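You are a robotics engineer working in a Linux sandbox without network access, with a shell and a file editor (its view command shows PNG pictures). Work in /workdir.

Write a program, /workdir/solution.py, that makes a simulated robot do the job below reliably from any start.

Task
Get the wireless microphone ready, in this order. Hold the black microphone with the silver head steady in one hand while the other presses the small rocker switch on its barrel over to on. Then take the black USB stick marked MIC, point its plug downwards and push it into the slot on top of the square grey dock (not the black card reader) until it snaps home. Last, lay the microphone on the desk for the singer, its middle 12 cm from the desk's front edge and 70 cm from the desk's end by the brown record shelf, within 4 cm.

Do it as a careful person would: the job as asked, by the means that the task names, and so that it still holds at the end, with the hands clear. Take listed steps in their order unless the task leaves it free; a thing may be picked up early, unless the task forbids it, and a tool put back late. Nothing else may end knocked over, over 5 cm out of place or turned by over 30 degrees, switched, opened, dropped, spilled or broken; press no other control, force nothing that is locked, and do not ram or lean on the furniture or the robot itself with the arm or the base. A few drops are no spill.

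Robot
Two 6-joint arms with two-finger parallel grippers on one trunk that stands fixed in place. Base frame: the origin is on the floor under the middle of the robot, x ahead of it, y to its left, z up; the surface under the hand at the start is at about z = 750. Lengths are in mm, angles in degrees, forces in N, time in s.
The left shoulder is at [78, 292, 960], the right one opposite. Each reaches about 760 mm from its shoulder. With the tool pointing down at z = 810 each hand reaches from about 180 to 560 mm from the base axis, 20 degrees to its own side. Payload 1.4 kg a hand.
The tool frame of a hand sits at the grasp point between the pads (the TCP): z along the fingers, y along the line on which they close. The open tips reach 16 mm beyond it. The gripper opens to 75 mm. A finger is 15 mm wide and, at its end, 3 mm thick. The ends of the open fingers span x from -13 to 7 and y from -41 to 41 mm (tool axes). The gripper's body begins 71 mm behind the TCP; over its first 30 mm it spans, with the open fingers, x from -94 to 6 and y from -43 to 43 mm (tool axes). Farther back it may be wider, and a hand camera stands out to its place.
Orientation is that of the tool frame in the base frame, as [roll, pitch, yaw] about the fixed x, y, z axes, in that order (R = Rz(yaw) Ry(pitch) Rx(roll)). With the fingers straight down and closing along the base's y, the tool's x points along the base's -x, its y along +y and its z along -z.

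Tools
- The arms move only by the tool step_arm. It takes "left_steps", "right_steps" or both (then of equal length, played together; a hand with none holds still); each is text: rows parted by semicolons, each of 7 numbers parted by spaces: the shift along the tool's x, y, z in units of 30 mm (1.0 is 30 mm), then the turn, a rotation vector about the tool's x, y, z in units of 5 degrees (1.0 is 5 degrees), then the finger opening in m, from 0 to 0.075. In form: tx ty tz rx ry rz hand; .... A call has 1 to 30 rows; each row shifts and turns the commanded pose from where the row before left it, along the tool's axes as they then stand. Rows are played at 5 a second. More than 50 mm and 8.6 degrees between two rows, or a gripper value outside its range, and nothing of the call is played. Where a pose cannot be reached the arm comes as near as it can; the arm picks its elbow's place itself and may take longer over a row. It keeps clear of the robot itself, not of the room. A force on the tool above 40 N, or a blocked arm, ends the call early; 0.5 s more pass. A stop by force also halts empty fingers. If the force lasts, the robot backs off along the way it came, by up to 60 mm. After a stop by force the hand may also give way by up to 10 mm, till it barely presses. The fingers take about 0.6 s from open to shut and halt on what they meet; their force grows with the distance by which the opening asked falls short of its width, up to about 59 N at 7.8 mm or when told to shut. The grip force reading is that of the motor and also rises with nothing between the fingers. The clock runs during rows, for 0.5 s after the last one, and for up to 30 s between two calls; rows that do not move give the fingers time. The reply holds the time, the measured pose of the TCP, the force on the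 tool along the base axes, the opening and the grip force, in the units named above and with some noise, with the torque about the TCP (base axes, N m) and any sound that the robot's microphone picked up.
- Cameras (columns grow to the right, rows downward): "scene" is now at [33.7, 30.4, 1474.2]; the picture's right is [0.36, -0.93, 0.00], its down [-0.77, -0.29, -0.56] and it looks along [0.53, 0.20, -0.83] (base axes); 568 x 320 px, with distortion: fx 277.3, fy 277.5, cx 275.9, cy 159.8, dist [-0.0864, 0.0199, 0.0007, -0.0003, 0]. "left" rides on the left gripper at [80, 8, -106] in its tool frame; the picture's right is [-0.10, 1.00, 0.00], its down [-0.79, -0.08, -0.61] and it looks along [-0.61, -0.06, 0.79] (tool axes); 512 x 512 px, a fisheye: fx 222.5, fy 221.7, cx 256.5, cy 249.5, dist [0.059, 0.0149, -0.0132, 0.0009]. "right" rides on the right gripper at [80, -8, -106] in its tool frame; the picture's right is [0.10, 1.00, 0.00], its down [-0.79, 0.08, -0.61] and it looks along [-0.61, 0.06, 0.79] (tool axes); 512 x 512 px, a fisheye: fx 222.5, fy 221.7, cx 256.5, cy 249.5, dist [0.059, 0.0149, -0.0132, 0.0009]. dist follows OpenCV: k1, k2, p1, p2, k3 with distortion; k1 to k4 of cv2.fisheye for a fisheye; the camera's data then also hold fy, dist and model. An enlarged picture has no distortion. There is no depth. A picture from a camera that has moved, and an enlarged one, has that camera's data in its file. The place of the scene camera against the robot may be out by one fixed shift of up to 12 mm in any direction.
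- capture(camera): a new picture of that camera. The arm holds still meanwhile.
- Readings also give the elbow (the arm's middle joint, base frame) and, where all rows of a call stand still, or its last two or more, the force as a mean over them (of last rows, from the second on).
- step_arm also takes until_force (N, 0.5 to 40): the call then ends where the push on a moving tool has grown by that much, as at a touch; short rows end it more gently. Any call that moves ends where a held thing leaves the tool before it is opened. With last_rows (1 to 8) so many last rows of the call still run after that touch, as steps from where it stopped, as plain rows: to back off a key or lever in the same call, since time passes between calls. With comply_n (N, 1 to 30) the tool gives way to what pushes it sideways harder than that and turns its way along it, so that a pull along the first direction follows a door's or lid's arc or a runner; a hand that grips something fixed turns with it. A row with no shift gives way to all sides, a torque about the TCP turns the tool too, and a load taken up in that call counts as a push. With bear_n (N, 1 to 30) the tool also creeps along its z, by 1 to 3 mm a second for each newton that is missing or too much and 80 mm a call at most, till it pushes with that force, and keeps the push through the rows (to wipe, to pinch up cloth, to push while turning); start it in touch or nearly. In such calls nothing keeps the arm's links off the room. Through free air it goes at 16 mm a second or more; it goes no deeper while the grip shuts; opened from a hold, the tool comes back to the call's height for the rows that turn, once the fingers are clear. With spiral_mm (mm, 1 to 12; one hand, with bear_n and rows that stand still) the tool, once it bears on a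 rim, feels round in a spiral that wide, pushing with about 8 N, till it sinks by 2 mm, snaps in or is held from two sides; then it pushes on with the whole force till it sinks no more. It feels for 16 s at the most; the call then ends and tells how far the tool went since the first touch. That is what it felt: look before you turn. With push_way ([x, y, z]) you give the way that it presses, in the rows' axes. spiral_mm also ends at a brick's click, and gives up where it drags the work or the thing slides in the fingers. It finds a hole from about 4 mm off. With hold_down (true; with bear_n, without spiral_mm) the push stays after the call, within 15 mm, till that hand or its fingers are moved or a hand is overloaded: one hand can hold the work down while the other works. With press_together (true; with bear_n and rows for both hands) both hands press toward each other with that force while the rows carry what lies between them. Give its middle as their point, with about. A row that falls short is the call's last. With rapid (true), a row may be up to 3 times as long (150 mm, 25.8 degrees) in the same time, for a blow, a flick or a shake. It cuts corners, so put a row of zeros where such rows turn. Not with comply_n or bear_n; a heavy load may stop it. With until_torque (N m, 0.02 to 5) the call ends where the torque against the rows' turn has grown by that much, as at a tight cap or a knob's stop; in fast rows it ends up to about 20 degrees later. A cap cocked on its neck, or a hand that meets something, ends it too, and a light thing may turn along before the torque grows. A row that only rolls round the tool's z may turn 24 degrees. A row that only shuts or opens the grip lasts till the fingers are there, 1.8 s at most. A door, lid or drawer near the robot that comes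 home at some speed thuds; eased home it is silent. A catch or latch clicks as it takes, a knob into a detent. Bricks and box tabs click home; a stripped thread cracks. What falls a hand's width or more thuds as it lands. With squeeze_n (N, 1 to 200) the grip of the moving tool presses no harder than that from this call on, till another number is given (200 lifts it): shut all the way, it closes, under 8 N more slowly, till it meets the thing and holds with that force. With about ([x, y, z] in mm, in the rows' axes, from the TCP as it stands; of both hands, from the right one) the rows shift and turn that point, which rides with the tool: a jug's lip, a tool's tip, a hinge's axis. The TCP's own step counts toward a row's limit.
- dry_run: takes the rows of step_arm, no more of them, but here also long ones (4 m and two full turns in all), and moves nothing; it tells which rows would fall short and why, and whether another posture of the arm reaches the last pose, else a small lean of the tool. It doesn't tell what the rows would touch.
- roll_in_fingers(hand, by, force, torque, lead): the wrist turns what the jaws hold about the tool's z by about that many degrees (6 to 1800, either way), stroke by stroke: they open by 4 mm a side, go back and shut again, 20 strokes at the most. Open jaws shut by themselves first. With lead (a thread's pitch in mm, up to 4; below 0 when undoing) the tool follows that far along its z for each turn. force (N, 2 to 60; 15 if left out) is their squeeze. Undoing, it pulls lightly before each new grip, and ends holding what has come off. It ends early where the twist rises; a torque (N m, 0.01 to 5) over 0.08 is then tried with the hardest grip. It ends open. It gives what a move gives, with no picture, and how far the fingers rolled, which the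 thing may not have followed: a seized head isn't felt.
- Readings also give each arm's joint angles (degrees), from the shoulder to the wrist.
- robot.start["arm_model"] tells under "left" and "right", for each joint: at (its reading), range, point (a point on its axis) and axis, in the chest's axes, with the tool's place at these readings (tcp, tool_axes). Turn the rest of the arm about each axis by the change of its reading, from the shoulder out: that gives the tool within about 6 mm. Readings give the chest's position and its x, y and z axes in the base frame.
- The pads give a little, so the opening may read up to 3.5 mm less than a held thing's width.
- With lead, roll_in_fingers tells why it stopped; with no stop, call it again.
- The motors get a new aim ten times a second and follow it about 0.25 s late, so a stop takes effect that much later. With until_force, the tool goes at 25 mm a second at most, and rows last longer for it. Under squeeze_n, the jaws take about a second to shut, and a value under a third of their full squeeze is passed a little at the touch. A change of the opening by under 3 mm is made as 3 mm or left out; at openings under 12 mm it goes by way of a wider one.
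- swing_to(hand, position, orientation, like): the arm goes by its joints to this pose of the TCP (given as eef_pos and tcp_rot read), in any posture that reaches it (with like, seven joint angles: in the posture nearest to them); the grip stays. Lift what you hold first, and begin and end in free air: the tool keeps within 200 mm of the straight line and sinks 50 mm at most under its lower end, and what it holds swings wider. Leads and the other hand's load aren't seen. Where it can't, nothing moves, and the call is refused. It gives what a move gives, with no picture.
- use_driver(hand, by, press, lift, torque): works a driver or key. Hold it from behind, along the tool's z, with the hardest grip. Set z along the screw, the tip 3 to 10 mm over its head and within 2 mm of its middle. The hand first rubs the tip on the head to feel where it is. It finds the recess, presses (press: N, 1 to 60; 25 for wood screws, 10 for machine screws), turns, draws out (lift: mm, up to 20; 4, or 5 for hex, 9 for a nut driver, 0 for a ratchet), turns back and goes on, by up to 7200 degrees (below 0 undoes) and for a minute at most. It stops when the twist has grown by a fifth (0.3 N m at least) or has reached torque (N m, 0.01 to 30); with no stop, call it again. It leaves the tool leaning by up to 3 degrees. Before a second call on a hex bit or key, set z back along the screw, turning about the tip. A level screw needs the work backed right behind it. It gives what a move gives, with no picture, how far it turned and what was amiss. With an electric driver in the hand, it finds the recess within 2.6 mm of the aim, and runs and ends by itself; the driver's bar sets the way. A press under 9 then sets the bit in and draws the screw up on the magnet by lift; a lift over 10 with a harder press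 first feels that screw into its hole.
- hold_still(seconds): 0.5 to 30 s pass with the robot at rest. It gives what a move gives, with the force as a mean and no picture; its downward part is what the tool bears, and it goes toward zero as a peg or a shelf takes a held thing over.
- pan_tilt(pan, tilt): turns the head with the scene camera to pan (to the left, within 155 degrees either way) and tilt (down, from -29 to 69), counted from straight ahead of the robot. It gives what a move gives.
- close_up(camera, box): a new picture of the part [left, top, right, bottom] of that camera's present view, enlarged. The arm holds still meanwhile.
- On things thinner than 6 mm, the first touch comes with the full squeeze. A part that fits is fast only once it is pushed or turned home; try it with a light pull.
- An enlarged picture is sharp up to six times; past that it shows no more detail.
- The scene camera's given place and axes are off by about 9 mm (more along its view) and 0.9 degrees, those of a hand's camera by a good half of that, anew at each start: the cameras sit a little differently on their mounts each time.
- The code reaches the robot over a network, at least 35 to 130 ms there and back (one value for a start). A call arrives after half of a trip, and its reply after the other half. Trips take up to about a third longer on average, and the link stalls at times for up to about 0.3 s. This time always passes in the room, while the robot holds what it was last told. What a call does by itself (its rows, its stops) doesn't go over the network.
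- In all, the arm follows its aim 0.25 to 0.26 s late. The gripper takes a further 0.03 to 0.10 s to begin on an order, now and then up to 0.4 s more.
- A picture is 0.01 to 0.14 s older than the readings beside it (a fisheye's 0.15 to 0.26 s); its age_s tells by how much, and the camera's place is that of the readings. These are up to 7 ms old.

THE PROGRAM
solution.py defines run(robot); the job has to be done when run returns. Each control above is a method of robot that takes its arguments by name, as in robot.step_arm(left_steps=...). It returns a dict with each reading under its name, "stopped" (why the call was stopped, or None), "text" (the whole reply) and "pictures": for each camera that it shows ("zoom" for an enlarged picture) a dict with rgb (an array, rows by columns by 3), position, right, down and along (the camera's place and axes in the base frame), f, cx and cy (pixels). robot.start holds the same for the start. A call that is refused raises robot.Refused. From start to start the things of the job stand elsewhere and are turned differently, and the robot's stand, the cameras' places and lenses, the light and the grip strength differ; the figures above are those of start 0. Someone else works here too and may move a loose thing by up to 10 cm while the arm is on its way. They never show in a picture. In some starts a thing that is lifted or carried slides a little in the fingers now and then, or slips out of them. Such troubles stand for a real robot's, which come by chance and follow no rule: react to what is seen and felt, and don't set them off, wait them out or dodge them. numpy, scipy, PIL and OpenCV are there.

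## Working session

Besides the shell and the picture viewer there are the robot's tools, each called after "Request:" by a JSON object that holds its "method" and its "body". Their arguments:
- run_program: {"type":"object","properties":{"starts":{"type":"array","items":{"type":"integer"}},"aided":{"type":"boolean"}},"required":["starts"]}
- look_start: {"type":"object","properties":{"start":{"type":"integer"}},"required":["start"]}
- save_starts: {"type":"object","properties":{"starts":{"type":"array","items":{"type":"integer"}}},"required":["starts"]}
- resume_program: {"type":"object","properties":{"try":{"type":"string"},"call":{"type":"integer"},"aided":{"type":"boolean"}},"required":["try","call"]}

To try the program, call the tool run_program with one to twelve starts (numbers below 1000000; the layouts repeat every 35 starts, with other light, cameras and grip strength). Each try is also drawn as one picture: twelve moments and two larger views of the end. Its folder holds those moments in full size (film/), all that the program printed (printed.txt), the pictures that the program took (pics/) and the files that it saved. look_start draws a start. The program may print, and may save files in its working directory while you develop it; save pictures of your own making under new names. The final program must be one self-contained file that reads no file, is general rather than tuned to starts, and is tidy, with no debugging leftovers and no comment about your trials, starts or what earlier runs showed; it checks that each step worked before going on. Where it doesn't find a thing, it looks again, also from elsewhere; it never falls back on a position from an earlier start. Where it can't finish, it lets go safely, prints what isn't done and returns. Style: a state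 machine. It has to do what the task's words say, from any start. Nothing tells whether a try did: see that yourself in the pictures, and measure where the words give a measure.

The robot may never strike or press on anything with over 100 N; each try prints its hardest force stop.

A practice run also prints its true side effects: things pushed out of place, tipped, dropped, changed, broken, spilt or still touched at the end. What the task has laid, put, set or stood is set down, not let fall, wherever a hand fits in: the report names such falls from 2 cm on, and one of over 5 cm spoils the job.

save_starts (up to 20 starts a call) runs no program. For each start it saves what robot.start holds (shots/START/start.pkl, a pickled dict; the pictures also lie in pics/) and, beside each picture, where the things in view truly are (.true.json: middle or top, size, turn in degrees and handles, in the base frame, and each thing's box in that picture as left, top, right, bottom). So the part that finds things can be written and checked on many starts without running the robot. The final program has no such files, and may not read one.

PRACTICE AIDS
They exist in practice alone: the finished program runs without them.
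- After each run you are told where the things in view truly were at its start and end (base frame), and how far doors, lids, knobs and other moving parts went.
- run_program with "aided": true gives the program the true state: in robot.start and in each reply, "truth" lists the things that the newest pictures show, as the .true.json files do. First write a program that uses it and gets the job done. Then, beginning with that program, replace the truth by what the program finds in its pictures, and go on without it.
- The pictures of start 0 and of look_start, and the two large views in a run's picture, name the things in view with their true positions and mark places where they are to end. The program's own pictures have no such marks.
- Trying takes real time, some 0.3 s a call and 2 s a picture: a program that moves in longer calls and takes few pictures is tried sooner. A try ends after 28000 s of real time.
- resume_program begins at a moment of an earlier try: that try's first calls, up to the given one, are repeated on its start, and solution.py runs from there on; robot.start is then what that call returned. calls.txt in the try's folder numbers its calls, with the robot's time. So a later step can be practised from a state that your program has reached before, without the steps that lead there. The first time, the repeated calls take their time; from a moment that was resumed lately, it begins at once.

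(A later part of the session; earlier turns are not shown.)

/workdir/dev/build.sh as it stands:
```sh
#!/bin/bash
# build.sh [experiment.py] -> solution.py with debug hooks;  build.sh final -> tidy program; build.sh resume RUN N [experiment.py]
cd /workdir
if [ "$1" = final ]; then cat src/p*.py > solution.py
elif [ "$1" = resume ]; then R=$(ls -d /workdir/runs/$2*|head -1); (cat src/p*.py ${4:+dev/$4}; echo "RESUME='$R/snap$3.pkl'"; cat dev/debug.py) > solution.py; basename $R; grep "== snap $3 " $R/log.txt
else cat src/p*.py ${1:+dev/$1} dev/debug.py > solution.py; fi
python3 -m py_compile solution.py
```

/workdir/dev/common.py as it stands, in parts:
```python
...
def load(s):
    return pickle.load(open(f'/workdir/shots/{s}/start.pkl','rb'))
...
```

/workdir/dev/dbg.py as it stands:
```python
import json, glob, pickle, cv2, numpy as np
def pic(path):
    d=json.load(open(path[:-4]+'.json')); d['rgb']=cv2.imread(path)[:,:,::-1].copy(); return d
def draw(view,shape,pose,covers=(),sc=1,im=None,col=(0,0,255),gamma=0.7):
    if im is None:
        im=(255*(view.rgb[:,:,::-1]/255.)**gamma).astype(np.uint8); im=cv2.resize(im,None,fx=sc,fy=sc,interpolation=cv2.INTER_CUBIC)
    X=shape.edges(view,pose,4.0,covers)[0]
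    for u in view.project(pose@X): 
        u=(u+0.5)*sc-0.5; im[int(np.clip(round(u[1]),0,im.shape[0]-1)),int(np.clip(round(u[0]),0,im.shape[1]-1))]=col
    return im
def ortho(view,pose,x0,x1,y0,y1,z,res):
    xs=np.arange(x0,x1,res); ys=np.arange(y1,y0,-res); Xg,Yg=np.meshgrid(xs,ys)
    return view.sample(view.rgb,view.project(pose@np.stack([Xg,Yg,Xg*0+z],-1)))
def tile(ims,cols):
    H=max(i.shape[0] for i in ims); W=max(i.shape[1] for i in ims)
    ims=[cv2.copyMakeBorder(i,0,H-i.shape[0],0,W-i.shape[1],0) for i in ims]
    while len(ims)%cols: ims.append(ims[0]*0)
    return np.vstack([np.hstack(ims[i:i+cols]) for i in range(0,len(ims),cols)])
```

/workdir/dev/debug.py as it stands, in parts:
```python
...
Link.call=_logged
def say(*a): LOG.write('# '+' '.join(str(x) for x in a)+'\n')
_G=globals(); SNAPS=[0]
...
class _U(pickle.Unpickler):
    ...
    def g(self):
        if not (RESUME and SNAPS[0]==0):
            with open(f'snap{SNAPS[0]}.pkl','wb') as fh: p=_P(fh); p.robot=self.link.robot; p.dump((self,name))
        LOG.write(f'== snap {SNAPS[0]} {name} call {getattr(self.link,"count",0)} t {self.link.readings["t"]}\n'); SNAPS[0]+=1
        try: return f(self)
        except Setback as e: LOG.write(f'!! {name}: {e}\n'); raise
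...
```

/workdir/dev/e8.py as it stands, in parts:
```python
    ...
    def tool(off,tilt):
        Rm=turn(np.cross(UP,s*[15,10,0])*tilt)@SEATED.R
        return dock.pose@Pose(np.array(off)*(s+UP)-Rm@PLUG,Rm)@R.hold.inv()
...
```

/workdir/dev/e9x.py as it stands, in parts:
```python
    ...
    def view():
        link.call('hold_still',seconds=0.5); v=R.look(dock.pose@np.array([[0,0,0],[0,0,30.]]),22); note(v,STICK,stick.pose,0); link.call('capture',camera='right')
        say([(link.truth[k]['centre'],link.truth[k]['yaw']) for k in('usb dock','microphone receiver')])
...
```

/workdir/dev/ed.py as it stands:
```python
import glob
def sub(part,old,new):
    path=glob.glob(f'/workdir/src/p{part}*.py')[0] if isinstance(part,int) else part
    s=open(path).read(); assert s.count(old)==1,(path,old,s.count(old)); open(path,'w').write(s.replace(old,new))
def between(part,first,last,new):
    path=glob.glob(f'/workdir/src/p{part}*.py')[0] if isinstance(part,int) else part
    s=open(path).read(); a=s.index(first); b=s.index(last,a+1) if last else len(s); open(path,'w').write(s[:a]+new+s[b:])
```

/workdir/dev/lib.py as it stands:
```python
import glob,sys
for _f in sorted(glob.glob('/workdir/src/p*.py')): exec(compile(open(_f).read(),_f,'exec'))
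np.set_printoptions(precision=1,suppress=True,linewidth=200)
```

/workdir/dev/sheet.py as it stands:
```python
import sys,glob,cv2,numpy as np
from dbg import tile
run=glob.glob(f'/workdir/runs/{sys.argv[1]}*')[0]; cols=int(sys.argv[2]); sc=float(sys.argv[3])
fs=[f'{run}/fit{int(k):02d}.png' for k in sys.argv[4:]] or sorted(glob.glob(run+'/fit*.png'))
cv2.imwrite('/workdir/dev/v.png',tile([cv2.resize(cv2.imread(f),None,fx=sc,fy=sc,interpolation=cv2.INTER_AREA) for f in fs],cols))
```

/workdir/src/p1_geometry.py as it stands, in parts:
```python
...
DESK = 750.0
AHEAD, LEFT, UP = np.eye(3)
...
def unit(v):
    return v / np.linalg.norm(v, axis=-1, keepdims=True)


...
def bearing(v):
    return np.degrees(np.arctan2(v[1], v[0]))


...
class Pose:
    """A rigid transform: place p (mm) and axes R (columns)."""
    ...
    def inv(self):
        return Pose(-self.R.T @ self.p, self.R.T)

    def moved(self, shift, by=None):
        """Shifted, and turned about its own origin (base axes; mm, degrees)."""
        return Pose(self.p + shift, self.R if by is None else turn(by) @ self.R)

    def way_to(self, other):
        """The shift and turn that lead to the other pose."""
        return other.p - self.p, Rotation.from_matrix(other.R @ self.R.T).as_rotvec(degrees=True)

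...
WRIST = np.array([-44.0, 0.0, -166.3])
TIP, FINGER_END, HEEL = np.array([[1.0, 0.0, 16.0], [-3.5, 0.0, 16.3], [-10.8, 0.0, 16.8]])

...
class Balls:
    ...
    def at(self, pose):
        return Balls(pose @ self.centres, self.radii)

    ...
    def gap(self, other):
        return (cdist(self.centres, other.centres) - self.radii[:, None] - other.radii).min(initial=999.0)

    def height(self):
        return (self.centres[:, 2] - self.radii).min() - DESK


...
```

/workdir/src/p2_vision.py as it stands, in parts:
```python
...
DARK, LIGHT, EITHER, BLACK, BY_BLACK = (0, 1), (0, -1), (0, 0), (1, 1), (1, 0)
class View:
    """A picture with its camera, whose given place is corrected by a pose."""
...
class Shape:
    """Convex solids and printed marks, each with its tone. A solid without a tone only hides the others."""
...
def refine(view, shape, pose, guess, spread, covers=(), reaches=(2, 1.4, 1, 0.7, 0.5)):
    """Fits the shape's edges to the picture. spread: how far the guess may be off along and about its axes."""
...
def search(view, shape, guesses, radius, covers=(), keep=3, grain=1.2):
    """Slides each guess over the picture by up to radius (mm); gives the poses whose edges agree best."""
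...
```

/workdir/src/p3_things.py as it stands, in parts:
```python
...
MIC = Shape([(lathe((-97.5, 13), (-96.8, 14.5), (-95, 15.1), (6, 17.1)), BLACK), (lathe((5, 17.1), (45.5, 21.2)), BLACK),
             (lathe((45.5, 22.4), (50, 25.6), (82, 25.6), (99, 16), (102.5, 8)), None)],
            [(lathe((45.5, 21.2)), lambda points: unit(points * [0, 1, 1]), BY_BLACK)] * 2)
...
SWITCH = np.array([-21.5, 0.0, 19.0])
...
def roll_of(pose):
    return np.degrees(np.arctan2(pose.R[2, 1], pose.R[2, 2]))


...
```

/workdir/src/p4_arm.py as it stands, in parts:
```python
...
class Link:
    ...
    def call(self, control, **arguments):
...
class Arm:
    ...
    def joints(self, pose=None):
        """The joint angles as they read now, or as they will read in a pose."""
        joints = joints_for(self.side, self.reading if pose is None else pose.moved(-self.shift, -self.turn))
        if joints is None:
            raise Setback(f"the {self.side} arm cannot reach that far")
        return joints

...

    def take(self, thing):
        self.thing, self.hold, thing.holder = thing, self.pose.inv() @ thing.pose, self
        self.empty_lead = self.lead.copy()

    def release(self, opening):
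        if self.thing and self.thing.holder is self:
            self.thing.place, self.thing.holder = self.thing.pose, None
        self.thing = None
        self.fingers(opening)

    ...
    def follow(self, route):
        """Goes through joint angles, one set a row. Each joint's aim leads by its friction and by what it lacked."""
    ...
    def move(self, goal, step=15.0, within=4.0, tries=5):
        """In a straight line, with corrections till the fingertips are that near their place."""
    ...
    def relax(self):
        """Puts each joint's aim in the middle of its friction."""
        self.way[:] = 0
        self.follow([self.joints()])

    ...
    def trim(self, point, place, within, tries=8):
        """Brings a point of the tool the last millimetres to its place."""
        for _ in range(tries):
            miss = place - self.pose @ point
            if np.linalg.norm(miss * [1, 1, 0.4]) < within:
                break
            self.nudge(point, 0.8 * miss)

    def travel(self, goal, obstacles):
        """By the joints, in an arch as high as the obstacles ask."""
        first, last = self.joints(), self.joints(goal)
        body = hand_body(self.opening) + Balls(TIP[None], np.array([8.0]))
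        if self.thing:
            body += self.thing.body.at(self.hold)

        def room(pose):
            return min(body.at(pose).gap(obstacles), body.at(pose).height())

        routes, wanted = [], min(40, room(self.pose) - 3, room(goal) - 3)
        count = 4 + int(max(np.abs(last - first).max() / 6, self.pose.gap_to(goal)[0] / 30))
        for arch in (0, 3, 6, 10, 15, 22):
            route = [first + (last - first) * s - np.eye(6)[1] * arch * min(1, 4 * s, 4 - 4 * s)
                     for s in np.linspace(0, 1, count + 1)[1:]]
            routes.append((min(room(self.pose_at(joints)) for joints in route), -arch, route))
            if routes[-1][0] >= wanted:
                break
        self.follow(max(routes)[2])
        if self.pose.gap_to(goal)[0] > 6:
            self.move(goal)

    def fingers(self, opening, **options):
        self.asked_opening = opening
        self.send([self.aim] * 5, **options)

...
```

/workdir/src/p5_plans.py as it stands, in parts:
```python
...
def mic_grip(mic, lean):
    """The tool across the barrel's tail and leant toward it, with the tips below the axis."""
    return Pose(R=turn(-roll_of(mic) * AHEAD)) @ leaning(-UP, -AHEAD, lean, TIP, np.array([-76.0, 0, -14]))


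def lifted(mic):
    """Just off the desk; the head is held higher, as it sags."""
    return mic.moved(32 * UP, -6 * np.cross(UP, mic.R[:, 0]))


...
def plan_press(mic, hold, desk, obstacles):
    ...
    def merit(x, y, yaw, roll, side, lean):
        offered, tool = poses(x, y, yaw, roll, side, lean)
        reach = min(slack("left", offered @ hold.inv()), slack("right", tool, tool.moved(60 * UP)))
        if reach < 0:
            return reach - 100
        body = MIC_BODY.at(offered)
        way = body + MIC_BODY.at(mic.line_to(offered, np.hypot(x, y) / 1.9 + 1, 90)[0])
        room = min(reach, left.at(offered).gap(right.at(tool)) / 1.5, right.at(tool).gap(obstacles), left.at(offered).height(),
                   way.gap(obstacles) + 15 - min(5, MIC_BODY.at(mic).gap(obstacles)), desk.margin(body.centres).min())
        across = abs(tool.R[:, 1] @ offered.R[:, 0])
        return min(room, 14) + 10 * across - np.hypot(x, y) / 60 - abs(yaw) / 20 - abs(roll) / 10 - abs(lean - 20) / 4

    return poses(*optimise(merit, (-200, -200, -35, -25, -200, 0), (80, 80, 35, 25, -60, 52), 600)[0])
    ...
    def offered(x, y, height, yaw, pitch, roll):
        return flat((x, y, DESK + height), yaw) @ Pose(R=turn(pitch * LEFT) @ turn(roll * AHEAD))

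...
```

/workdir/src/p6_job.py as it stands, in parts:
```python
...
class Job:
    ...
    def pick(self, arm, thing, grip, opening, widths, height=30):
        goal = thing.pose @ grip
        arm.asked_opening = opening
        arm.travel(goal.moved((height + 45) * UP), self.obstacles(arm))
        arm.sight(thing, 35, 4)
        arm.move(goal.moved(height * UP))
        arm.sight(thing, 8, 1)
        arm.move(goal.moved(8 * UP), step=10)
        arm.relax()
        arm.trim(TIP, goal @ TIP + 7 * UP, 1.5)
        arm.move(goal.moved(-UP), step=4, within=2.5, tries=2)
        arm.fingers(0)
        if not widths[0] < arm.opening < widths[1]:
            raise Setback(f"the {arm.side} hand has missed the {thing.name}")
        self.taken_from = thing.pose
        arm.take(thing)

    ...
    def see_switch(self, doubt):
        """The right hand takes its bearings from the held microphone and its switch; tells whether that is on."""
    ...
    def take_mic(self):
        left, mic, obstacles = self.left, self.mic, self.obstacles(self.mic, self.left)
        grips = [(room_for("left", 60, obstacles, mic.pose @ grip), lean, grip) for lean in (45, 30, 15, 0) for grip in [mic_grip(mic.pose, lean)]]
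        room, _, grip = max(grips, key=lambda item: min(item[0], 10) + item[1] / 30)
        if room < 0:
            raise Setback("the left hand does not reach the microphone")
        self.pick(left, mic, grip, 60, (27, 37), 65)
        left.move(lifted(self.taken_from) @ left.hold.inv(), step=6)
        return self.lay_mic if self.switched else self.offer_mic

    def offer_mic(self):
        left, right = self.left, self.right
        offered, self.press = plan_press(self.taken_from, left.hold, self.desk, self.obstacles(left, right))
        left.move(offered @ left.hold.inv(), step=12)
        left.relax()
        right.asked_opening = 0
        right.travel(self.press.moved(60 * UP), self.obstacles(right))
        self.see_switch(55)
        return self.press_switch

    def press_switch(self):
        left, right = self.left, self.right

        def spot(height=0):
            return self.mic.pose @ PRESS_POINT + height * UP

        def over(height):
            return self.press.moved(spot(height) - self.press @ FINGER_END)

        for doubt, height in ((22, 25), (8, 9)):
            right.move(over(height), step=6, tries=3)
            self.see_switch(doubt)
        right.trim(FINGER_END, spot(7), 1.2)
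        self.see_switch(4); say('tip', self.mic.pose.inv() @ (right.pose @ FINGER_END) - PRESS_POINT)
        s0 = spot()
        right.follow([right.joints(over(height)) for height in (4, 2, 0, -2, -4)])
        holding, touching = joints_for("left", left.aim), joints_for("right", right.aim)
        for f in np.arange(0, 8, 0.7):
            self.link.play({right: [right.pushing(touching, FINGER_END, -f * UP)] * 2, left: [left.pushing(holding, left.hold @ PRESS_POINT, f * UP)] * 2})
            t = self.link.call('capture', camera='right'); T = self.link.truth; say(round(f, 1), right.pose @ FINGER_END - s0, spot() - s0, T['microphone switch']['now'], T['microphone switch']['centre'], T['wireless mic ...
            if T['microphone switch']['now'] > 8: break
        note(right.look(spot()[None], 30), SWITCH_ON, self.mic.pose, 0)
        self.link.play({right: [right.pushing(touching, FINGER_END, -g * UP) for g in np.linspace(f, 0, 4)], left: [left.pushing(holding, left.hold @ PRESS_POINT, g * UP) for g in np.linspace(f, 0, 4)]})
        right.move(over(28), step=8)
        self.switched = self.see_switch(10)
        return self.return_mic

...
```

View /workdir/dev/v.png

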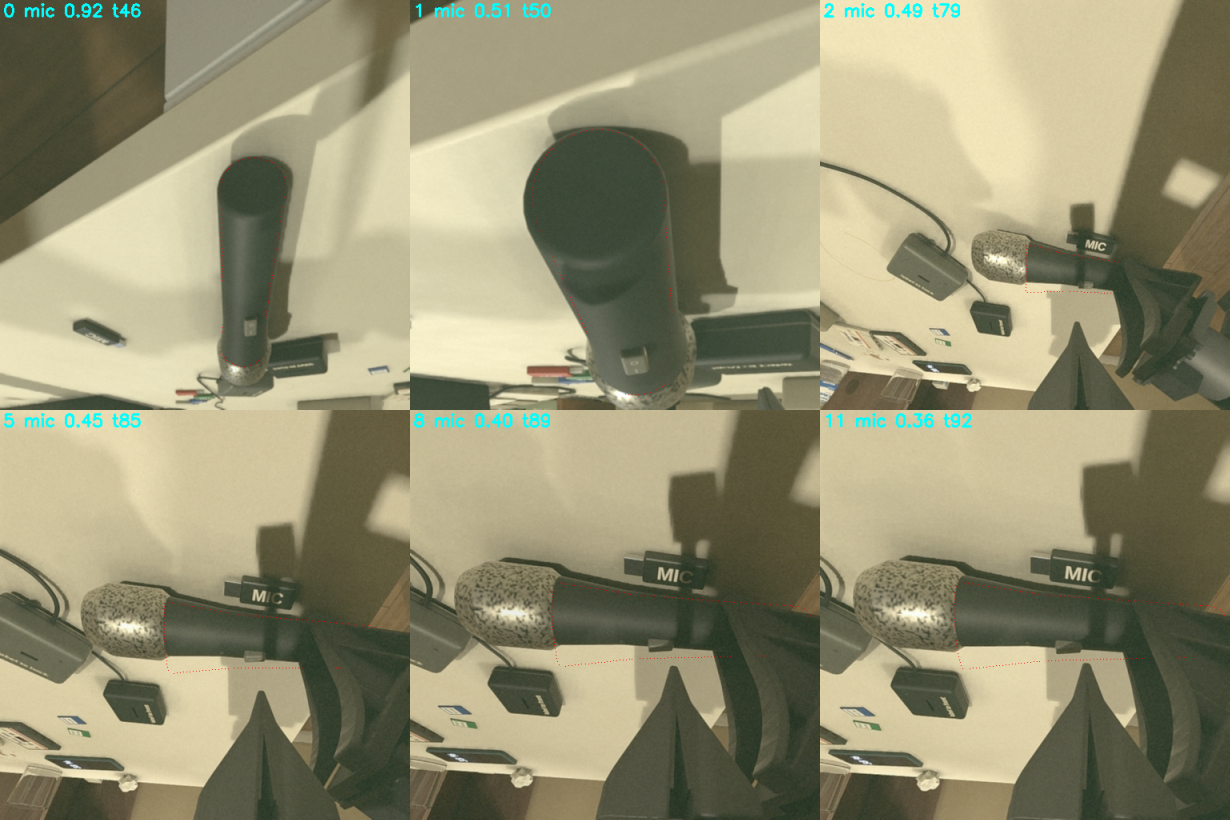

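```bash
cd /workdir/dev && cat > t10.py <<'EOF'
from lib import *
import lib
import pickle,time,sys
from dbg import *
def locate2(view, shape, guess, spread, radius, covers=(), tries=40):
    dice = np.random.default_rng(0)
    best, score = guess, -1.0
    for share, count in ((1.0, tries), (0.6, tries // 2), (0.25, tries // 2)):
        draws = np.vstack([np.zeros(6), dice.uniform(-1.7, 1.7, (count, 6))]) * spread * share
        sight = unit(best.p - view.eye)
        depths=np.append(0,np.linspace(-1,1,count))*radius*share
        guesses = [best.moved(sight * depth, guess.R @ d[3:]) for d,depth in zip(draws,depths)]
        for start in search(view, shape, guesses, radius, covers, grain=0.8):
            pose, fit = refine(view, shape, start, guess, spread, covers)
            if fit > score:
                best, score = pose, fit
    return best, score
HEAD=Shape([MIC.solids[0],MIC.solids[1],(MIC.solids[2][0],DARK)],MIC.marks)
ims=[]
for run,k in (('033',2),('033',5),('032',4),('032',7),('029',4),('029',6),('029',8),('029',11)):
    f=pickle.load(open(f'../runs/{run}_start0/fits.pkl','rb'))[k]; v=View(f['pic']); g=Pose(*f['guess']); cv=f['covers']; d=70; a=4
    for S in (MIC,HEAD):
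      for L in (locate,locate2):
        t=time.time(); M,sc=L(v,S,g,(d/3,d/3,d/3,.1,a,a),d,cv,tries=60)
        print(run,k,S is HEAD,L.__name__,round(sc,2),*g.way_to(M),round(time.time()-t,1))
    ims.append(draw(v,S,M,cv,gamma=.5)[150:420])
cv2.imwrite('v.png',tile(ims,3))
EOF
python3 t10.py
```

```text
033 2 False locate 0.5 [-6.6 19.5  5. ] [ 1.2  0.7 -2.3] 3.6
033 2 False locate2 0.7 [  6.8  28.6 -25.2] [ 3.2  2.1 -5.6] 3.3
033 2 True locate 0.81 [  9.4  32.1 -30.3] [ 4.3  3.8 -3.3] 3.4
033 2 True locate2 0.82 [ 16.7  35.9 -38.2] [ 2.1  1.4 -3.2] 3.9
033 5 False locate 0.58 [ 13.5  10.  -28.2] [ 2.7  1.9 -3.7] 3.5
033 5 False locate2 0.58 [ 13.5  10.  -28.2] [ 2.7  2.  -3.6] 4.3
033 5 True locate 0.59 [ 22.7  15.3 -38.2] [ 1.8  1.6 -1.4] 5.2
033 5 True locate2 0.63 [ 15.9  12.5 -31.8] [ 4.1  4.3 -0.9] 4.6
032 4 False locate 0.86 [ 19.2  31.  -31.6] [ 2.   0.5 -2.5] 3.4
032 4 False locate2 0.86 [ 18.7  30.8 -31.1] [ 1.9  0.4 -2.4] 3.5
032 4 True locate 0.69 [ 11.6  30.8 -23.5] [ 4.7  1.8 -2.5] 4.1
032 4 True locate2 0.69 [ 10.9  30.7 -22.9] [ 4.7  1.8 -2.4] 4.3
032 7 False locate 0.77 [ 27.4  11.4 -25.6] [-0.3  0.3  2. ] 3.6
032 7 False locate2 0.71 [ 24.6  11.4 -22.8] [1.1 0.7 0.7] 3.9
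032 7 True locate 0.66 [ 27.6  11.9 -25.6] [2.5 1.9 3.4] 4.1
032 7 True locate2 0.65 [ 28.6  11.9 -26.2] [2.6 1.9 2.8] 5.4
029 4 False locate 0.88 [ 20.1  28.9 -23.8] [ 2.2  0.4 -2.4] 3.9
029 4 False locate2 0.87 [ 19.9  28.9 -23.5] [ 2.2  0.5 -2.4] 3.6
029 4 True locate 0.74 [ 22.8  30.1 -26.2] [ 2.5  1.  -0.5] 5.2
029 4 True locate2 0.74 [ 22.5  30.  -26.1] [ 2.6  1.  -0.4] 5.0
029 6 False locate 0.83 [ 23.2   4.4 -13.5] [1.2 0.5 0. ] 3.8
029 6 False locate2 0.83 [ 23.1   4.3 -13.4] [1.3 0.6 0.2] 4.0
029 6 True locate 0.67 [ 23.9   4.4 -13.9] [2.5 1.6 2.8] 4.2
029 6 True locate2 0.61 [ 23.2   4.2 -13.4] [-0.8 -0.6 -1.2] 4.7
029 8 False locate 0.81 [ 22.5   2.6 -10.2] [-0.2  0.   0.7] 3.6
029 8 False locate2 0.8 [ 22.8   2.6 -10.4] [-0.2  0.   0.6] 3.8
029 8 True locate 0.65 [20.4  3.  -8.8] [0.4 0.8 3.3] 4.3
029 8 True locate2 0.65 [20.4  3.  -8.8] [0.4 0.8 3.4] 4.9
029 11 False locate 0.8 [ 23.6   0.2 -10.2] [ 1.2  0.4 -0.4] 4.0
029 11 False locate2 0.8 [ 23.6   0.2 -10.2] [ 1.2  0.4 -0.4] 3.5
029 11 True locate 0.61 [23.3  0.4 -9.5] [1.3 0.8 1.6] 4.4
029 11 True locate2 0.6 [23.1  0.2 -9.9] [ 1.   0.3 -0.4] 4.3
```

View /workdir/dev/v.png

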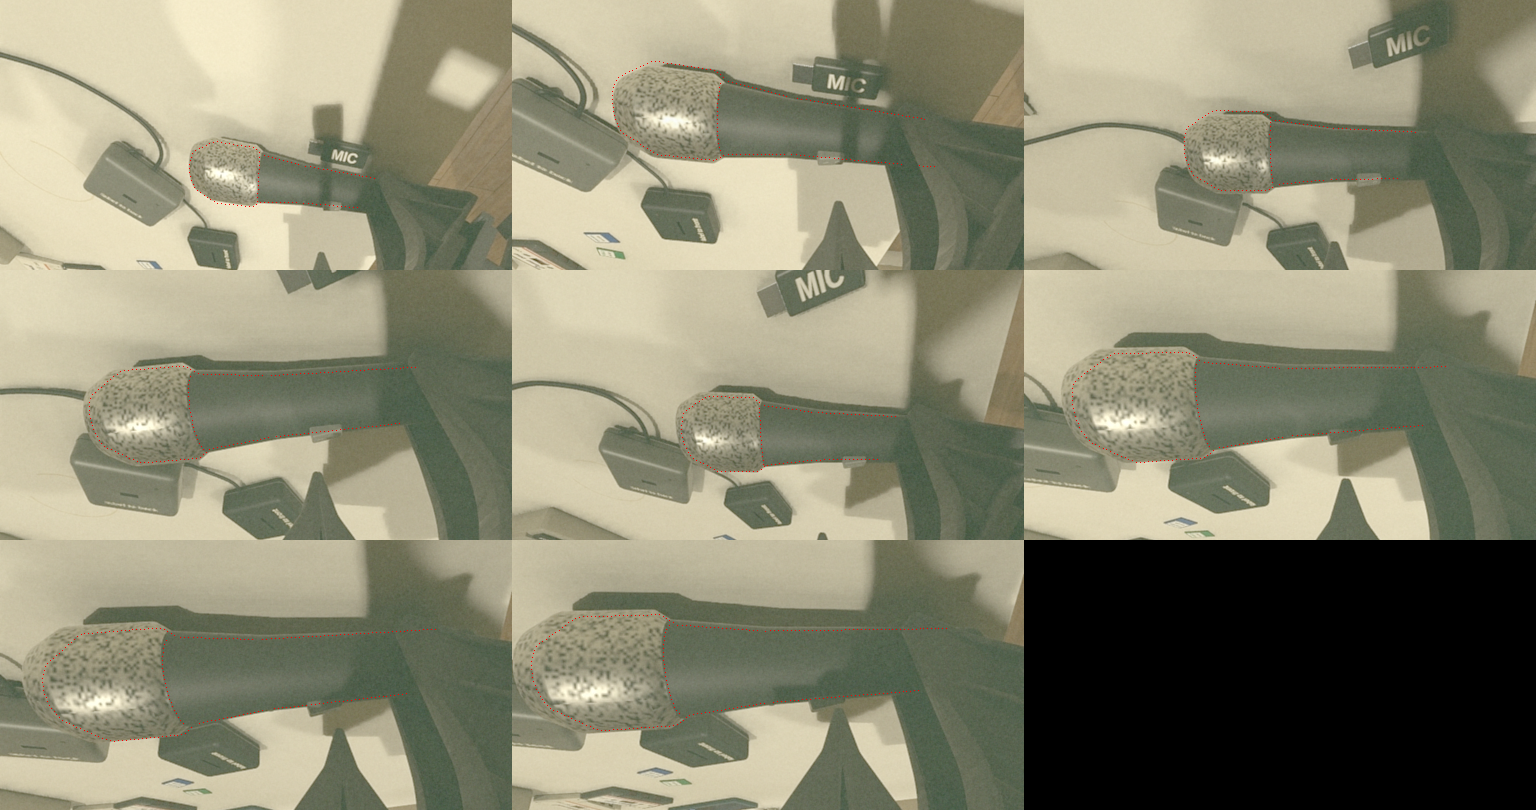

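```bash
cd /workdir/dev && cat > /tmp/ed1.py <<'EOF'
from ed import *
sub(2,'''        draws = np.vstack([np.zeros(6), dice.uniform(-1.7, 1.7, (count, 6))]) * spread * share
        sight = unit(best.p - view.eye)
        guesses = [best.moved(sight * (sight @ guess.R @ d[:3]), guess.R @ d[3:]) for d in draws]
''','''        depths = np.linspace(-share, share, count)[:, None] * radius * unit(best.p - view.eye)
        turns = dice.uniform(-1.7, 1.7, (count, 3)) * spread[3:] * share @ guess.R.T
        guesses = [best] + [best.moved(shift, by) for shift, by in zip(depths, turns)]
''')
between(4,'    def take(self','    def release','''    def take(self, thing):
        """The pads have centred the thing and laid it along them."""
        hold = self.pose.inv() @ thing.pose
        along = hold.R[:, 0]
        self.hold = hold.moved(-hold.p * LEFT, np.degrees(np.cross(along, unit(along * [1, 0, 1]))))
        self.thing, thing.holder, self.empty_lead = thing, self, self.lead.copy()

''')
sub(4,'''    def travel(self''','''    def touch_down(self, goal):
        """Comes to a pose at the desk by way of a light touch, which tells the true height."""
        self.follow([self.joints(goal.moved(height * UP)) for height in range(12, -12, -3)])
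        self.relax()
        self.shift[2] += DESK - (self.pose @ [TIP, HEEL])[:, 2].min()
        self.trim(TIP, goal @ TIP, 1.2, tries=4)

    def travel(self''')
sub(6,'''        arm.move(goal.moved(8 * UP), step=10)
        arm.relax()
        arm.trim(TIP, goal @ TIP + 7 * UP, 1.5)
        arm.move(goal.moved(-UP), step=4, within=2.5, tries=2)
        arm.fingers(0)
''','''        arm.move(goal.moved(18 * UP), step=10, tries=2)
        say('before', arm.shift); arm.touch_down(goal); say('after', arm.shift, arm.pose @ TIP - goal @ TIP)
        arm.fingers(0); say('shut', arm.pose @ TIP - goal @ TIP, goal.way_to(arm.pose)[1])
''')
sub(5,'np.array([-76.0, 0, -14])','np.array([-76.0, 0, -12])')
sub(5,'mic.moved(32 * UP, -6 * np.cross','mic.moved(40 * UP, -8 * np.cross')
sub(5,'''        across = abs(tool.R[:, 1] @ offered.R[:, 0])
        return min(room, 14) + 10 * across''','''        across = abs(tool.R[:, 1] @ offered.R[:, 0])
        backdrop = body.at(Pose(40 * unit(offered.p - tool @ LENS))).gap(obstacles)
        return min(room, 14) + min(backdrop, 15) / 5 + 10 * across''')
sub(1,'''TIP, FINGER_END''','''LENS = np.array([80.0, 0.0, -106.0])
TIP, FINGER_END''')
sub(6,'self.see_switch(55)','self.see_switch(70)')
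sub(6,'((22, 25), (8, 9))','((25, 25), (12, 9))')
sub(6,'self.see_switch(4);','self.see_switch(6);')
sub(6,'''        return self.lay_mic if self.switched''','''        tr(self, 'up')
        return self.lay_mic if self.switched''')
sub(6,'''        left.relax()
        right.asked''','''        left.relax(); tr(self, 'offered')
        right.asked''')
sub('debug.py','def say(*a)','''def tr(job,tag,cam='left'):
    link=job.link
    if 'truth' not in link.robot.start: return
    link.call('capture',camera=cam); t=link.truth; m,s=t['wireless microphone'],t.get('microphone switch'); a=s['axis']; p=job.mic.pose
    say(tag,'true',m['centre'],'tilt',m['tilt'],'roll',round(np.degrees(np.arcsin(a[2]/np.linalg.norm(a)))),'yaw',round(bearing(a))-90,'sw',s['centre'],s['now'],'| believed',p.p,'pitch',round(np.degrees(np.arcsin(p.R[2,0]))),'roll',round(roll_of(p)),'yaw',round(bearing(p.R[:,0])),'sw',p@SWITCH)
def say(*a)''')
EOF
PYTHONPATH=. python3 /tmp/ed1.py && cd .. && dev/build.sh resume 032 3
```

```text
032_start0
== snap 3 take_mic call 17 t 40.0
```

Request:
{"method": "resume_program", "body": {"try": "032_start0", "call": 17, "aided": true}}

```text
start 0: the program crashed; ended at 113 s after 56 calls; force stops 0; side effects: microphone is still touched; picture: runs/035_start0/film.png
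truly, at the start (base frame, mm): wireless microphone middle [557.0, 137.0, 772.0], turned -135.0 degrees; microphone switch middle [552.0, 159.0, 787.0], turned to -10.0 degrees (shut -10.0, open 10.0); usb dock middle [638.0, -63.0, 766.0], turned 92.0 degrees; desk front top [173.0, -315.0, 750.0], turned -135.0 degrees; pitch wheel middle [417.0, -368.0, 790.0], turned to -0.0 degrees (shut -40.0, open 40.0); modulation wheel middle [396.0, -389.0, 790.0], turned to -0.0 degrees (shut 0.0, open 80.0); volume slider middle [374.0, -412.0, 813.0], slid to 22.0 (shut 0.0, open 44.0); octave down button middle [461.0, -409.0, 807.0], slid to -0.0 (shut 0.0, open 2.0); octave up button middle [440.0, -431.0, 807.0], slid to -0.0 (shut 0.0, open 2.0); first octave c key middle [358.0, -442.0, 799.0], turned to -0.0 degrees (shut 0.0, open 3.0); midi keyboard power switch middle [418.0, -454.0, 808.0], turned to 10.0 degrees (shut -10.0, open 10.0); first octave d key middle [341.0, -462.0, 799.0], turned to -0.0 degrees (shut 0.0, open 3.0); first octave c sharp key middle [373.0, -473.0, 804.0], turned to -0.0 degrees (shut 0.0, open 3.0); first octave e key middle [322.0, -480.0, 799.0], turned to -0.0 degrees (shut 0.0, open 3.0); first octave d sharp key middle [353.0, -494.0, 804.0], turned to -0.0 degrees (shut 0.0, open 3.0); first octave f key middle [307.0, -493.0, 799.0], turned to -0.0 degrees (shut 0.0, open 3.0)
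truly, at the end (base frame, mm): wireless microphone middle [514.0, -24.0, 793.0], turned -131.0 degrees; microphone switch middle [508.0, -1.0, 808.0], turned to -10.0 degrees (shut -10.0, open 10.0); usb dock middle [638.0, -63.0, 766.0], turned 92.0 degrees; desk front top [173.0, -315.0, 750.0], turned -135.0 degrees; microphone receiver middle [445.0, 21.0, 754.0], turned -135.0 degrees; reader cord middle [622.0, -37.0, 755.0]; card reader middle [658.0, 50.0, 763.0], turned -136.0 degrees; usb stick middle [580.0, -204.0, 754.0], turned -65.0 degrees; usb stick middle [620.0, -224.0, 754.0], turned -57.0 degrees; usb stick middle [617.0, -270.0, 754.0], turned -35.0 degrees; usb stick middle [597.0, -316.0, 754.0], turned -73.0 degrees; pitch wheel middle [417.0, -368.0, 790.0], turned to -0.0 degrees (shut -40.0, open 40.0); memory card middle [852.0, 51.0, 751.0], turned -150.0 degrees; volume slider middle [374.0, -412.0, 813.0], slid to 22.0 (shut 0.0, open 44.0); top drawer unit drawer middle [787.0, 104.0, 503.0], slid to 0.0 (shut 0.0, open 455.0); tape eject key middle [854.0, -212.0, 792.0], slid to -0.0 (shut 0.0, open 2.0)
truly, parts that move: microphone switch turns from -10 (shut) to 10 (open) degrees: -10 at the start, -10 to -10 on the way, -10 at the end; pitch wheel turns from -40 (shut) to 40 (open) degrees: -0 at the start, -0 to -0 on the way, -0 at the end; modulation wheel turns from 0 (shut) to 80 (open) degrees: -0 at the start, -0 to -0 on the way, -0 at the end; volume slider slides from 0 (shut) to 44 (open) mm: 22 at the start, 22 to 22 on the way, 22 at the end; octave down button slides from 0 (shut) to 2 (open) mm: -0 at the start, -0 to -0 on the way, -0 at the end; octave up button slides from 0 (shut) to 2 (open) mm: -0 at the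 start, -0 to -0 on the way, -0 at the end; first octave c key turns from 0 (shut) to 3 (open) degrees: -0 at the start, -0 to -0 on the way, -0 at the end; midi keyboard power switch turns from -10 (shut) to 10 (open) degrees: 10 at the start, 10 to 10 on the way, 10 at the end
Traceback (most recent call last):
  File "solution.py", line 1328, in run
    try: _run(robot)
         ~~~~^^^^^^^
  File "solution.py", line 1254, in run
    state = state()
  File "solution.py", line 1313, in g
    try: return f(self)
                ~^^^^^^
  File "solution.py", line 1163, in press_switch
    self.link.play({right: [right.pushing(touching, FINGER_END, -f * UP)] * 2, left: [left.pushing(holding, left.hold @ PRESS_POINT, f * UP)] * 2})
    ~~~~~~~~~~~~~~^^^^^^^^^^^^^^^^^^^^^^^^^^^^^^^^^^^^^^^^^^^^^^^^^^^^^^^^^^^^^^^^^^^^^^^^^^^^^^^^^^^^^^^^^^^^^^^^^^^^^^^^^^^^^^^^^^^^^^^^^^^^^^^^^
  File "solution.py", line 641, in play
    raise Setback(f"a move fell short: {reply['stopped'] or 'out of reach'}")
<run_path>.Setback: a move fell short: stopped in row 2 (left hand): the arm was blocked (hand on the other arm); the commanded pose is now the measured one
```

```bash
cd /workdir && cut -c1-230 runs/035_start0/log.txt; cd dev; python3 sheet.py 035 4 0.7 2 3 5 6 8 9 11 12
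```

```text
== snap 0 take_mic call 17 t 40.0
18 45.0 l n20  [525.7, 194.1, 871.6] [-179.3, 48.7, 111.6] F[-3.3, 0.5, -0.2] o60.1/0.0 
   fit 0 mic 0.96 [13.4  9.8 -4.2] [-1.8 -0.9 -2.4]
21 50.1 l n6  [538.7, 207.8, 820.1] [-179.4, 50.5, 108.9] F[-5.2, -1.1, 1.0] o60.1/0.0 
22 51.3 l n3  [542.3, 208.5, 822.4] [179.4, 51.3, 108.1] F[-4.4, -1.3, 1.4] o60.1/0.0 
   fit 1 mic 0.65 [-4.1 -2.1  0.6] [1.7 0.8 1.5]
25 55.5 l n7  [538.5, 205.2, 781.6] [179.7, 50.1, 109.5] F[0.2, 0.5, 1.9] o60.1/0.1 
# before [ -9.1 -10.7   3.7]
26 58.1 l n10  [538.9, 205.0, 765.7] [179.7, 50.3, 109.6] F[-4.9, 0.7, 7.9] o59.8/0.1 
27 59.3 l n3  [539.6, 206.6, 767.5] [179.7, 50.6, 109.7] F[-1.2, 0.5, 0.8] o60.1/0.1 
28 60.2 l n2  [539.7, 204.7, 772.5] [-179.1, 50.4, 110.7] F[-0.5, 1.0, -2.7] o60.1/0.0 
29 61.2 l n2  [542.2, 204.5, 781.7] [179.7, 50.7, 109.7] F[1.1, 0.6, -2.2] o60.1/0.0 
30 62.2 l n2  [539.5, 203.7, 775.6] [179.0, 50.9, 109.1] F[3.0, 0.4, -0.7] o60.1/0.1 
31 63.1 l n2  [536.0, 204.5, 771.5] [179.4, 50.7, 109.5] F[0.9, 0.7, 0.4] o60.1/0.1 
# after [ -9.1 -10.7  -6.5] [-0.4  0.6  0. ]
32 64.9 l n5  [536.2, 204.1, 771.4] [179.2, 50.8, 109.3] F[3.2, 2.0, 0.6] o30.7/59.4 
# shut [-0.2  0.2 -0. ] [-1.2 -0.9  0. ]
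33 66.9 l n7  [533.3, 208.7, 786.7] [-179.1, 56.3, 111.6] F[4.6, 0.3, -3.6] o30.6/59.2 
34 68.4 l n5  [534.2, 204.3, 794.7] [-179.7, 57.9, 110.9] F[4.1, 0.9, -4.5] o30.6/58.3 
35 69.6 l n3  [534.8, 203.2, 797.1] [180.0, 58.4, 110.4] F[2.2, 0.2, -3.7] o30.6/58.8 
# up true [560.0, 137.0, 805.0] tilt 80 roll -11 yaw -70 sw [554.0, 161.0, 818.0] -10.0 | believed [556.8 113.1 808.6] pitch 12 roll -1 yaw -69 sw [547.9 136.4 822.8]
== snap 1 offer_mic call 36 t 69.6
37 74.5 l n17  [481.3, 37.9, 793.9] [-177.5, 58.3, 113.2] F[1.5, 0.5, 0.1] o30.6/59.1 
38 75.7 l n3  [482.5, 37.8, 793.9] [-178.5, 57.9, 112.9] F[0.4, 0.7, -4.2] o30.6/59.2 
39 76.9 l n3  [486.1, 36.5, 797.4] [179.7, 58.4, 111.5] F[0.6, 0.5, -4.2] o30.6/58.6 
40 78.0 l n3  [485.7, 36.1, 797.1] [-179.9, 58.5, 111.9] F[2.4, -0.1, -2.9] o30.6/59.1 
# offered true [512.0, -25.0, 797.0] tilt 82 roll -11 yaw -70 sw [506.0, -1.0, 811.0] -10.0 | believed [509.6 -53.2 808.8] pitch 12 roll -1 yaw -67 sw [500.2 -30.1 822.9]
42 83.5 r n24  [494.8, -38.4, 902.7] [180.0, 20.3, -163.0] F[-2.2, -1.0, 0.7] o0.0/43.5 
   fit 2 mic 0.60 [-2.8 29.9 -0.2] [-0.7 -0.2  0.3]
   fit 3 off 0.44 [ 1.  -4.6  0.1] [ 2.  -4.8  1.1]
   fit 4 on 0.48 [ 0.2 -5.4 -0.7] [-4.2 10.  -2.2]
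# lit False
== snap 2 press_switch call 45 t 84.5
46 89.9 r n11  [489.8, -7.5, 866.0] [-179.1, 20.0, -162.3] F[-4.3, -4.0, 0.4] o0.0/43.5 
   fit 5 mic 0.56 [-0.5  3.  -0.5] [ 0.5  0.1 -0.6]
   fit 6 off 0.44 [-1.5 -1.  -1.9] [-13.3  31.5  -7.1]
   fit 7 on 0.51 [-1.6 -0.8 -1.9] [-13.3  31.5  -7.1]
# lit False
50 95.3 r n5  [489.5, -4.4, 850.5] [-179.8, 20.4, -163.3] F[-0.9, -0.1, 1.3] o0.0/43.6 
   fit 8 mic 0.52 [-0.6  0.5 -0.6] [ 0.2  0.1 -0.2]
   fit 9 off 0.56 [ 0.8 -2.3  0.3] [-11.4  27.2  -6.2]
   fit 10 on 0.51 [ 1.4 -2.2  1. ] [ 2.5 -5.9  1.3]
# lit False
54 99.6 r n2  [489.8, -2.9, 847.1] [-179.8, 20.5, -163.3] F[3.2, 0.9, 1.7] o0.0/43.6 
   fit 11 mic 0.52 [-0.2  0.2 -0.1] [ 0.1  0.  -0. ]
   fit 12 off 0.53 [ 1.9 -3.   1.4] [ 2.7 -6.5  1.4]
   fit 13 on 0.49 [ 0.6 -3.3 -0.4] [-7.1 16.8 -3.8]
# lit False
# tip [1.3 0.9 6.8]
58 104.4 r n7  [489.4, -4.0, 837.4] [179.8, 20.5, -163.7] F[2.4, 0.7, 1.3] o0.0/43.4 
59 105.4 l n2  [485.4, 37.2, 796.2] [-179.9, 58.1, 112.1] F[1.1, 0.8, -2.2] o30.6/58.8 
# 0.0 [ 0.5 -0.6 -2.8] [ 0.6  1.  -1.4] -10.0 [506.0, -1.0, 809.0] 83 
61 106.5 l n2  [485.4, 36.8, 796.6] [180.0, 58.2, 112.0] F[-2.3, 0.7, -3.5] o30.6/58.7 
# 0.7 [-2.1 -2.7 -8.7] [ 0.5  0.7 -0.9] -10.0 [506.0, -1.0, 809.0] 83 
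63 107.5 l n2  [488.1, 35.5, 799.8] [178.7, 59.1, 110.7] F[0.8, 0.1, -2.7] o30.6/59.2 
# 1.4 [ -3.8  -2.7 -11.3] [ 2.4 -0.4  3.3] -10.0 [508.0, -3.0, 813.0] 82 
65 108.6 l n2  [489.5, 34.3, 801.9] [178.1, 59.7, 109.9] F[0.0, -0.1, -3.6] o30.6/59.1 
# 2.1 [ -4.2  -4.7 -13.3] [ 3.2 -1.4  6.1] -10.0 [509.0, -4.0, 815.0] 81 
67 109.6 l n2  [490.6, 32.6, 804.0] [177.3, 60.2, 108.9] F[-0.6, -0.3, -5.8] o30.6/59.3 
# 2.8 [ -6.   -4.8 -16.2] [ 3.6 -3.   8.8] -10.0 [510.0, -5.0, 818.0] 81 
69 110.7 l n2  [492.2, 32.5, 805.8] [176.8, 60.5, 108.4] F[-0.9, -0.5, -4.0] o30.6/59.0 
# 3.5 [ -7.2  -5.5 -17.7] [ 4.9 -3.  10.9] -10.0 [511.0, -6.0, 819.0] 82 
71 111.9 l n2  [493.7, 31.6, 807.6] [176.0, 60.9, 107.7] F[-0.3, -0.6, -5.9] o30.6/58.7 
# 4.2 [ -7.   -5.9 -18.1] [ 6.  -3.7 13.2] -10.0 [513.0, -7.0, 820.0] 81 
73 112.7 l n2  [487.3, 38.1, 796.1] [179.5, 58.1, 111.8] F[0.9, -0.3, -0.1] o30.6/59.1 ['stops so far: 1', 'stopped in row 2 (left hand): the arm was blocked (hand on the other arm); the commanded pose is now the measured one']
!! press_switch: a move fell short: stopped in row 2 (left hand): the arm was blocked (hand on the other arm); the commanded pose is now the measured one
```

View /workdir/dev/v.png

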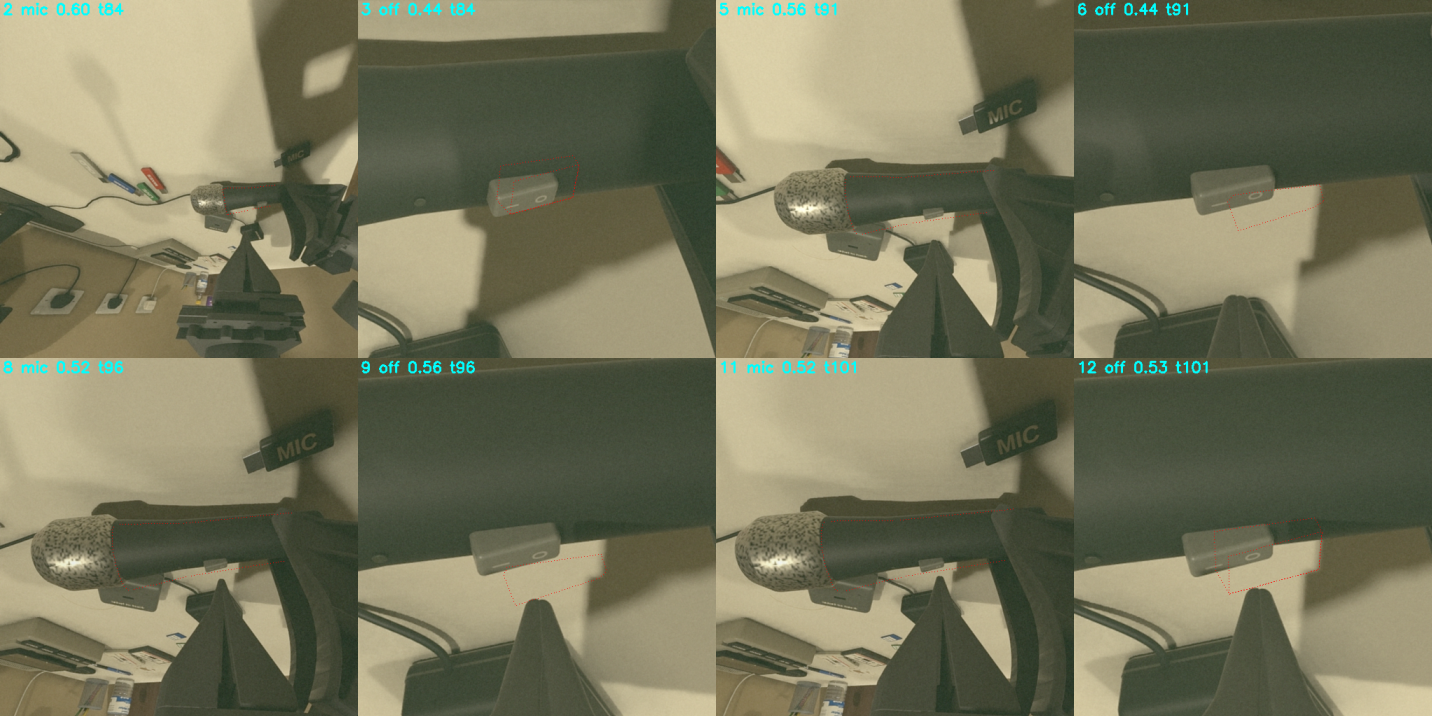

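```bash
cd /workdir/dev && cat > t15.py <<'EOF'
from lib import *
import lib
import pickle,time,sys
from dbg import *
from multiprocessing import Pool
cv2.setNumThreads(1)
def mk(counts,div,keep):
  def locate2(view, shape, guess, spread, radius, covers=()):
    dice = np.random.default_rng(0)
    best, score = guess, -1.0
    for share, count in zip((1.0,0.4,0.15),counts):
        depths = np.linspace(-share, share, count)[:, None] * radius * unit(best.p - view.eye)
        turns = dice.uniform(-1.7, 1.7, (count, 3)) * spread[3:] * share @ guess.R.T
        guesses = [best] + [best.moved(shift, by) for shift, by in zip(depths, turns)]
        grain=np.clip(radius*share/div,0.7,2.5)
        for start in search(view, shape, guesses, radius*share+2, covers, keep=keep,grain=grain):
            pose, fit = refine(view, shape, start, guess, spread, covers)
            if fit > score:
                best, score = pose, fit
    return best, score
  return locate2
V=[locate,mk((120,50,20),30,4),mk((120,50,20),60,4),mk((200,80,20),45,5)]
def job(a):
    run,k=a
    f=pickle.load(open(f'../runs/{run}_start0/fits.pkl','rb'))[k]; v=View(f['pic']); g0=Pose(*f['guess']); cv=f['covers']; d=70; a=5
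    out=f'{run} {k}\n'; best=(None,-1)
    for L in V:
        rng=np.random.default_rng(1); res=[]; t=time.time()
        for i in range(4):
            g=g0.moved(rng.normal(0,5,3),rng.normal(0,2,3))
            M,sc=L(v,MIC,g,(d/3,d/3,d/3,.1,a,a),d,cv); res.append(f'{sc:.2f}/{np.linalg.norm(M@SWITCH-v.eye):.0f}')
            if sc>best[1]: best=(M,sc)
        out+='   '+' '.join(res)+f' t{(time.time()-t)/4:.1f}\n'
    return out,draw(v,MIC,best[0],cv,gamma=.5)[150:420]
R=Pool(2).map(job,(('035',2),('035',5),('035',11),('033',2),('033',5),('032',4)))
print(''.join(r[0] for r in R))
cv2.imwrite('v.png',tile([r[1] for r in R],3))
EOF
OMP_NUM_THREADS=1 OPENBLAS_NUM_THREADS=1 python3 t15.py
```

```text
035 2
   0.60/198 0.62/195 0.61/197 0.61/195 t1.5
   0.60/198 0.62/195 0.87/225 0.61/195 t1.8
   0.60/198 0.91/227 0.87/225 0.61/195 t3.2
   0.60/198 0.61/195 0.91/227 0.61/195 t3.7
035 5
   0.85/194 0.85/192 0.84/194 0.85/193 t4.2
   0.85/194 0.85/192 0.85/193 0.85/193 t2.2
   0.85/194 0.85/192 0.85/193 0.85/193 t4.5
   0.85/194 0.85/192 0.84/193 0.85/193 t4.9
035 11
   0.83/176 0.84/176 0.84/176 0.84/175 t4.8
   0.83/176 0.84/176 0.83/175 0.83/176 t2.5
   0.83/176 0.84/176 0.83/175 0.83/176 t4.7
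   0.82/177 0.84/175 0.83/175 0.83/176 t4.5
033 2
   0.73/229 0.70/226 0.68/226 0.51/193 t5.1
   0.52/197 0.51/194 0.68/226 0.62/221 t2.2
   0.79/237 0.51/193 0.68/226 0.52/193 t3.2
   0.78/237 0.73/232 0.72/231 0.79/236 t3.8
033 5
   0.58/212 0.58/193 0.58/193 0.59/195 t4.5
   0.59/194 0.58/193 0.58/193 0.58/193 t1.9
   0.59/194 0.58/193 0.58/193 0.61/204 t4.2
   0.59/194 0.58/193 0.58/193 0.60/203 t3.9
032 4
   0.81/229 0.82/225 0.83/226 0.85/227 t4.0
   0.81/229 0.82/224 0.81/228 0.83/226 t1.9
   0.82/230 0.82/228 0.81/228 0.83/226 t3.3
   0.82/226 0.83/225 0.81/228 0.83/224 t3.4
```

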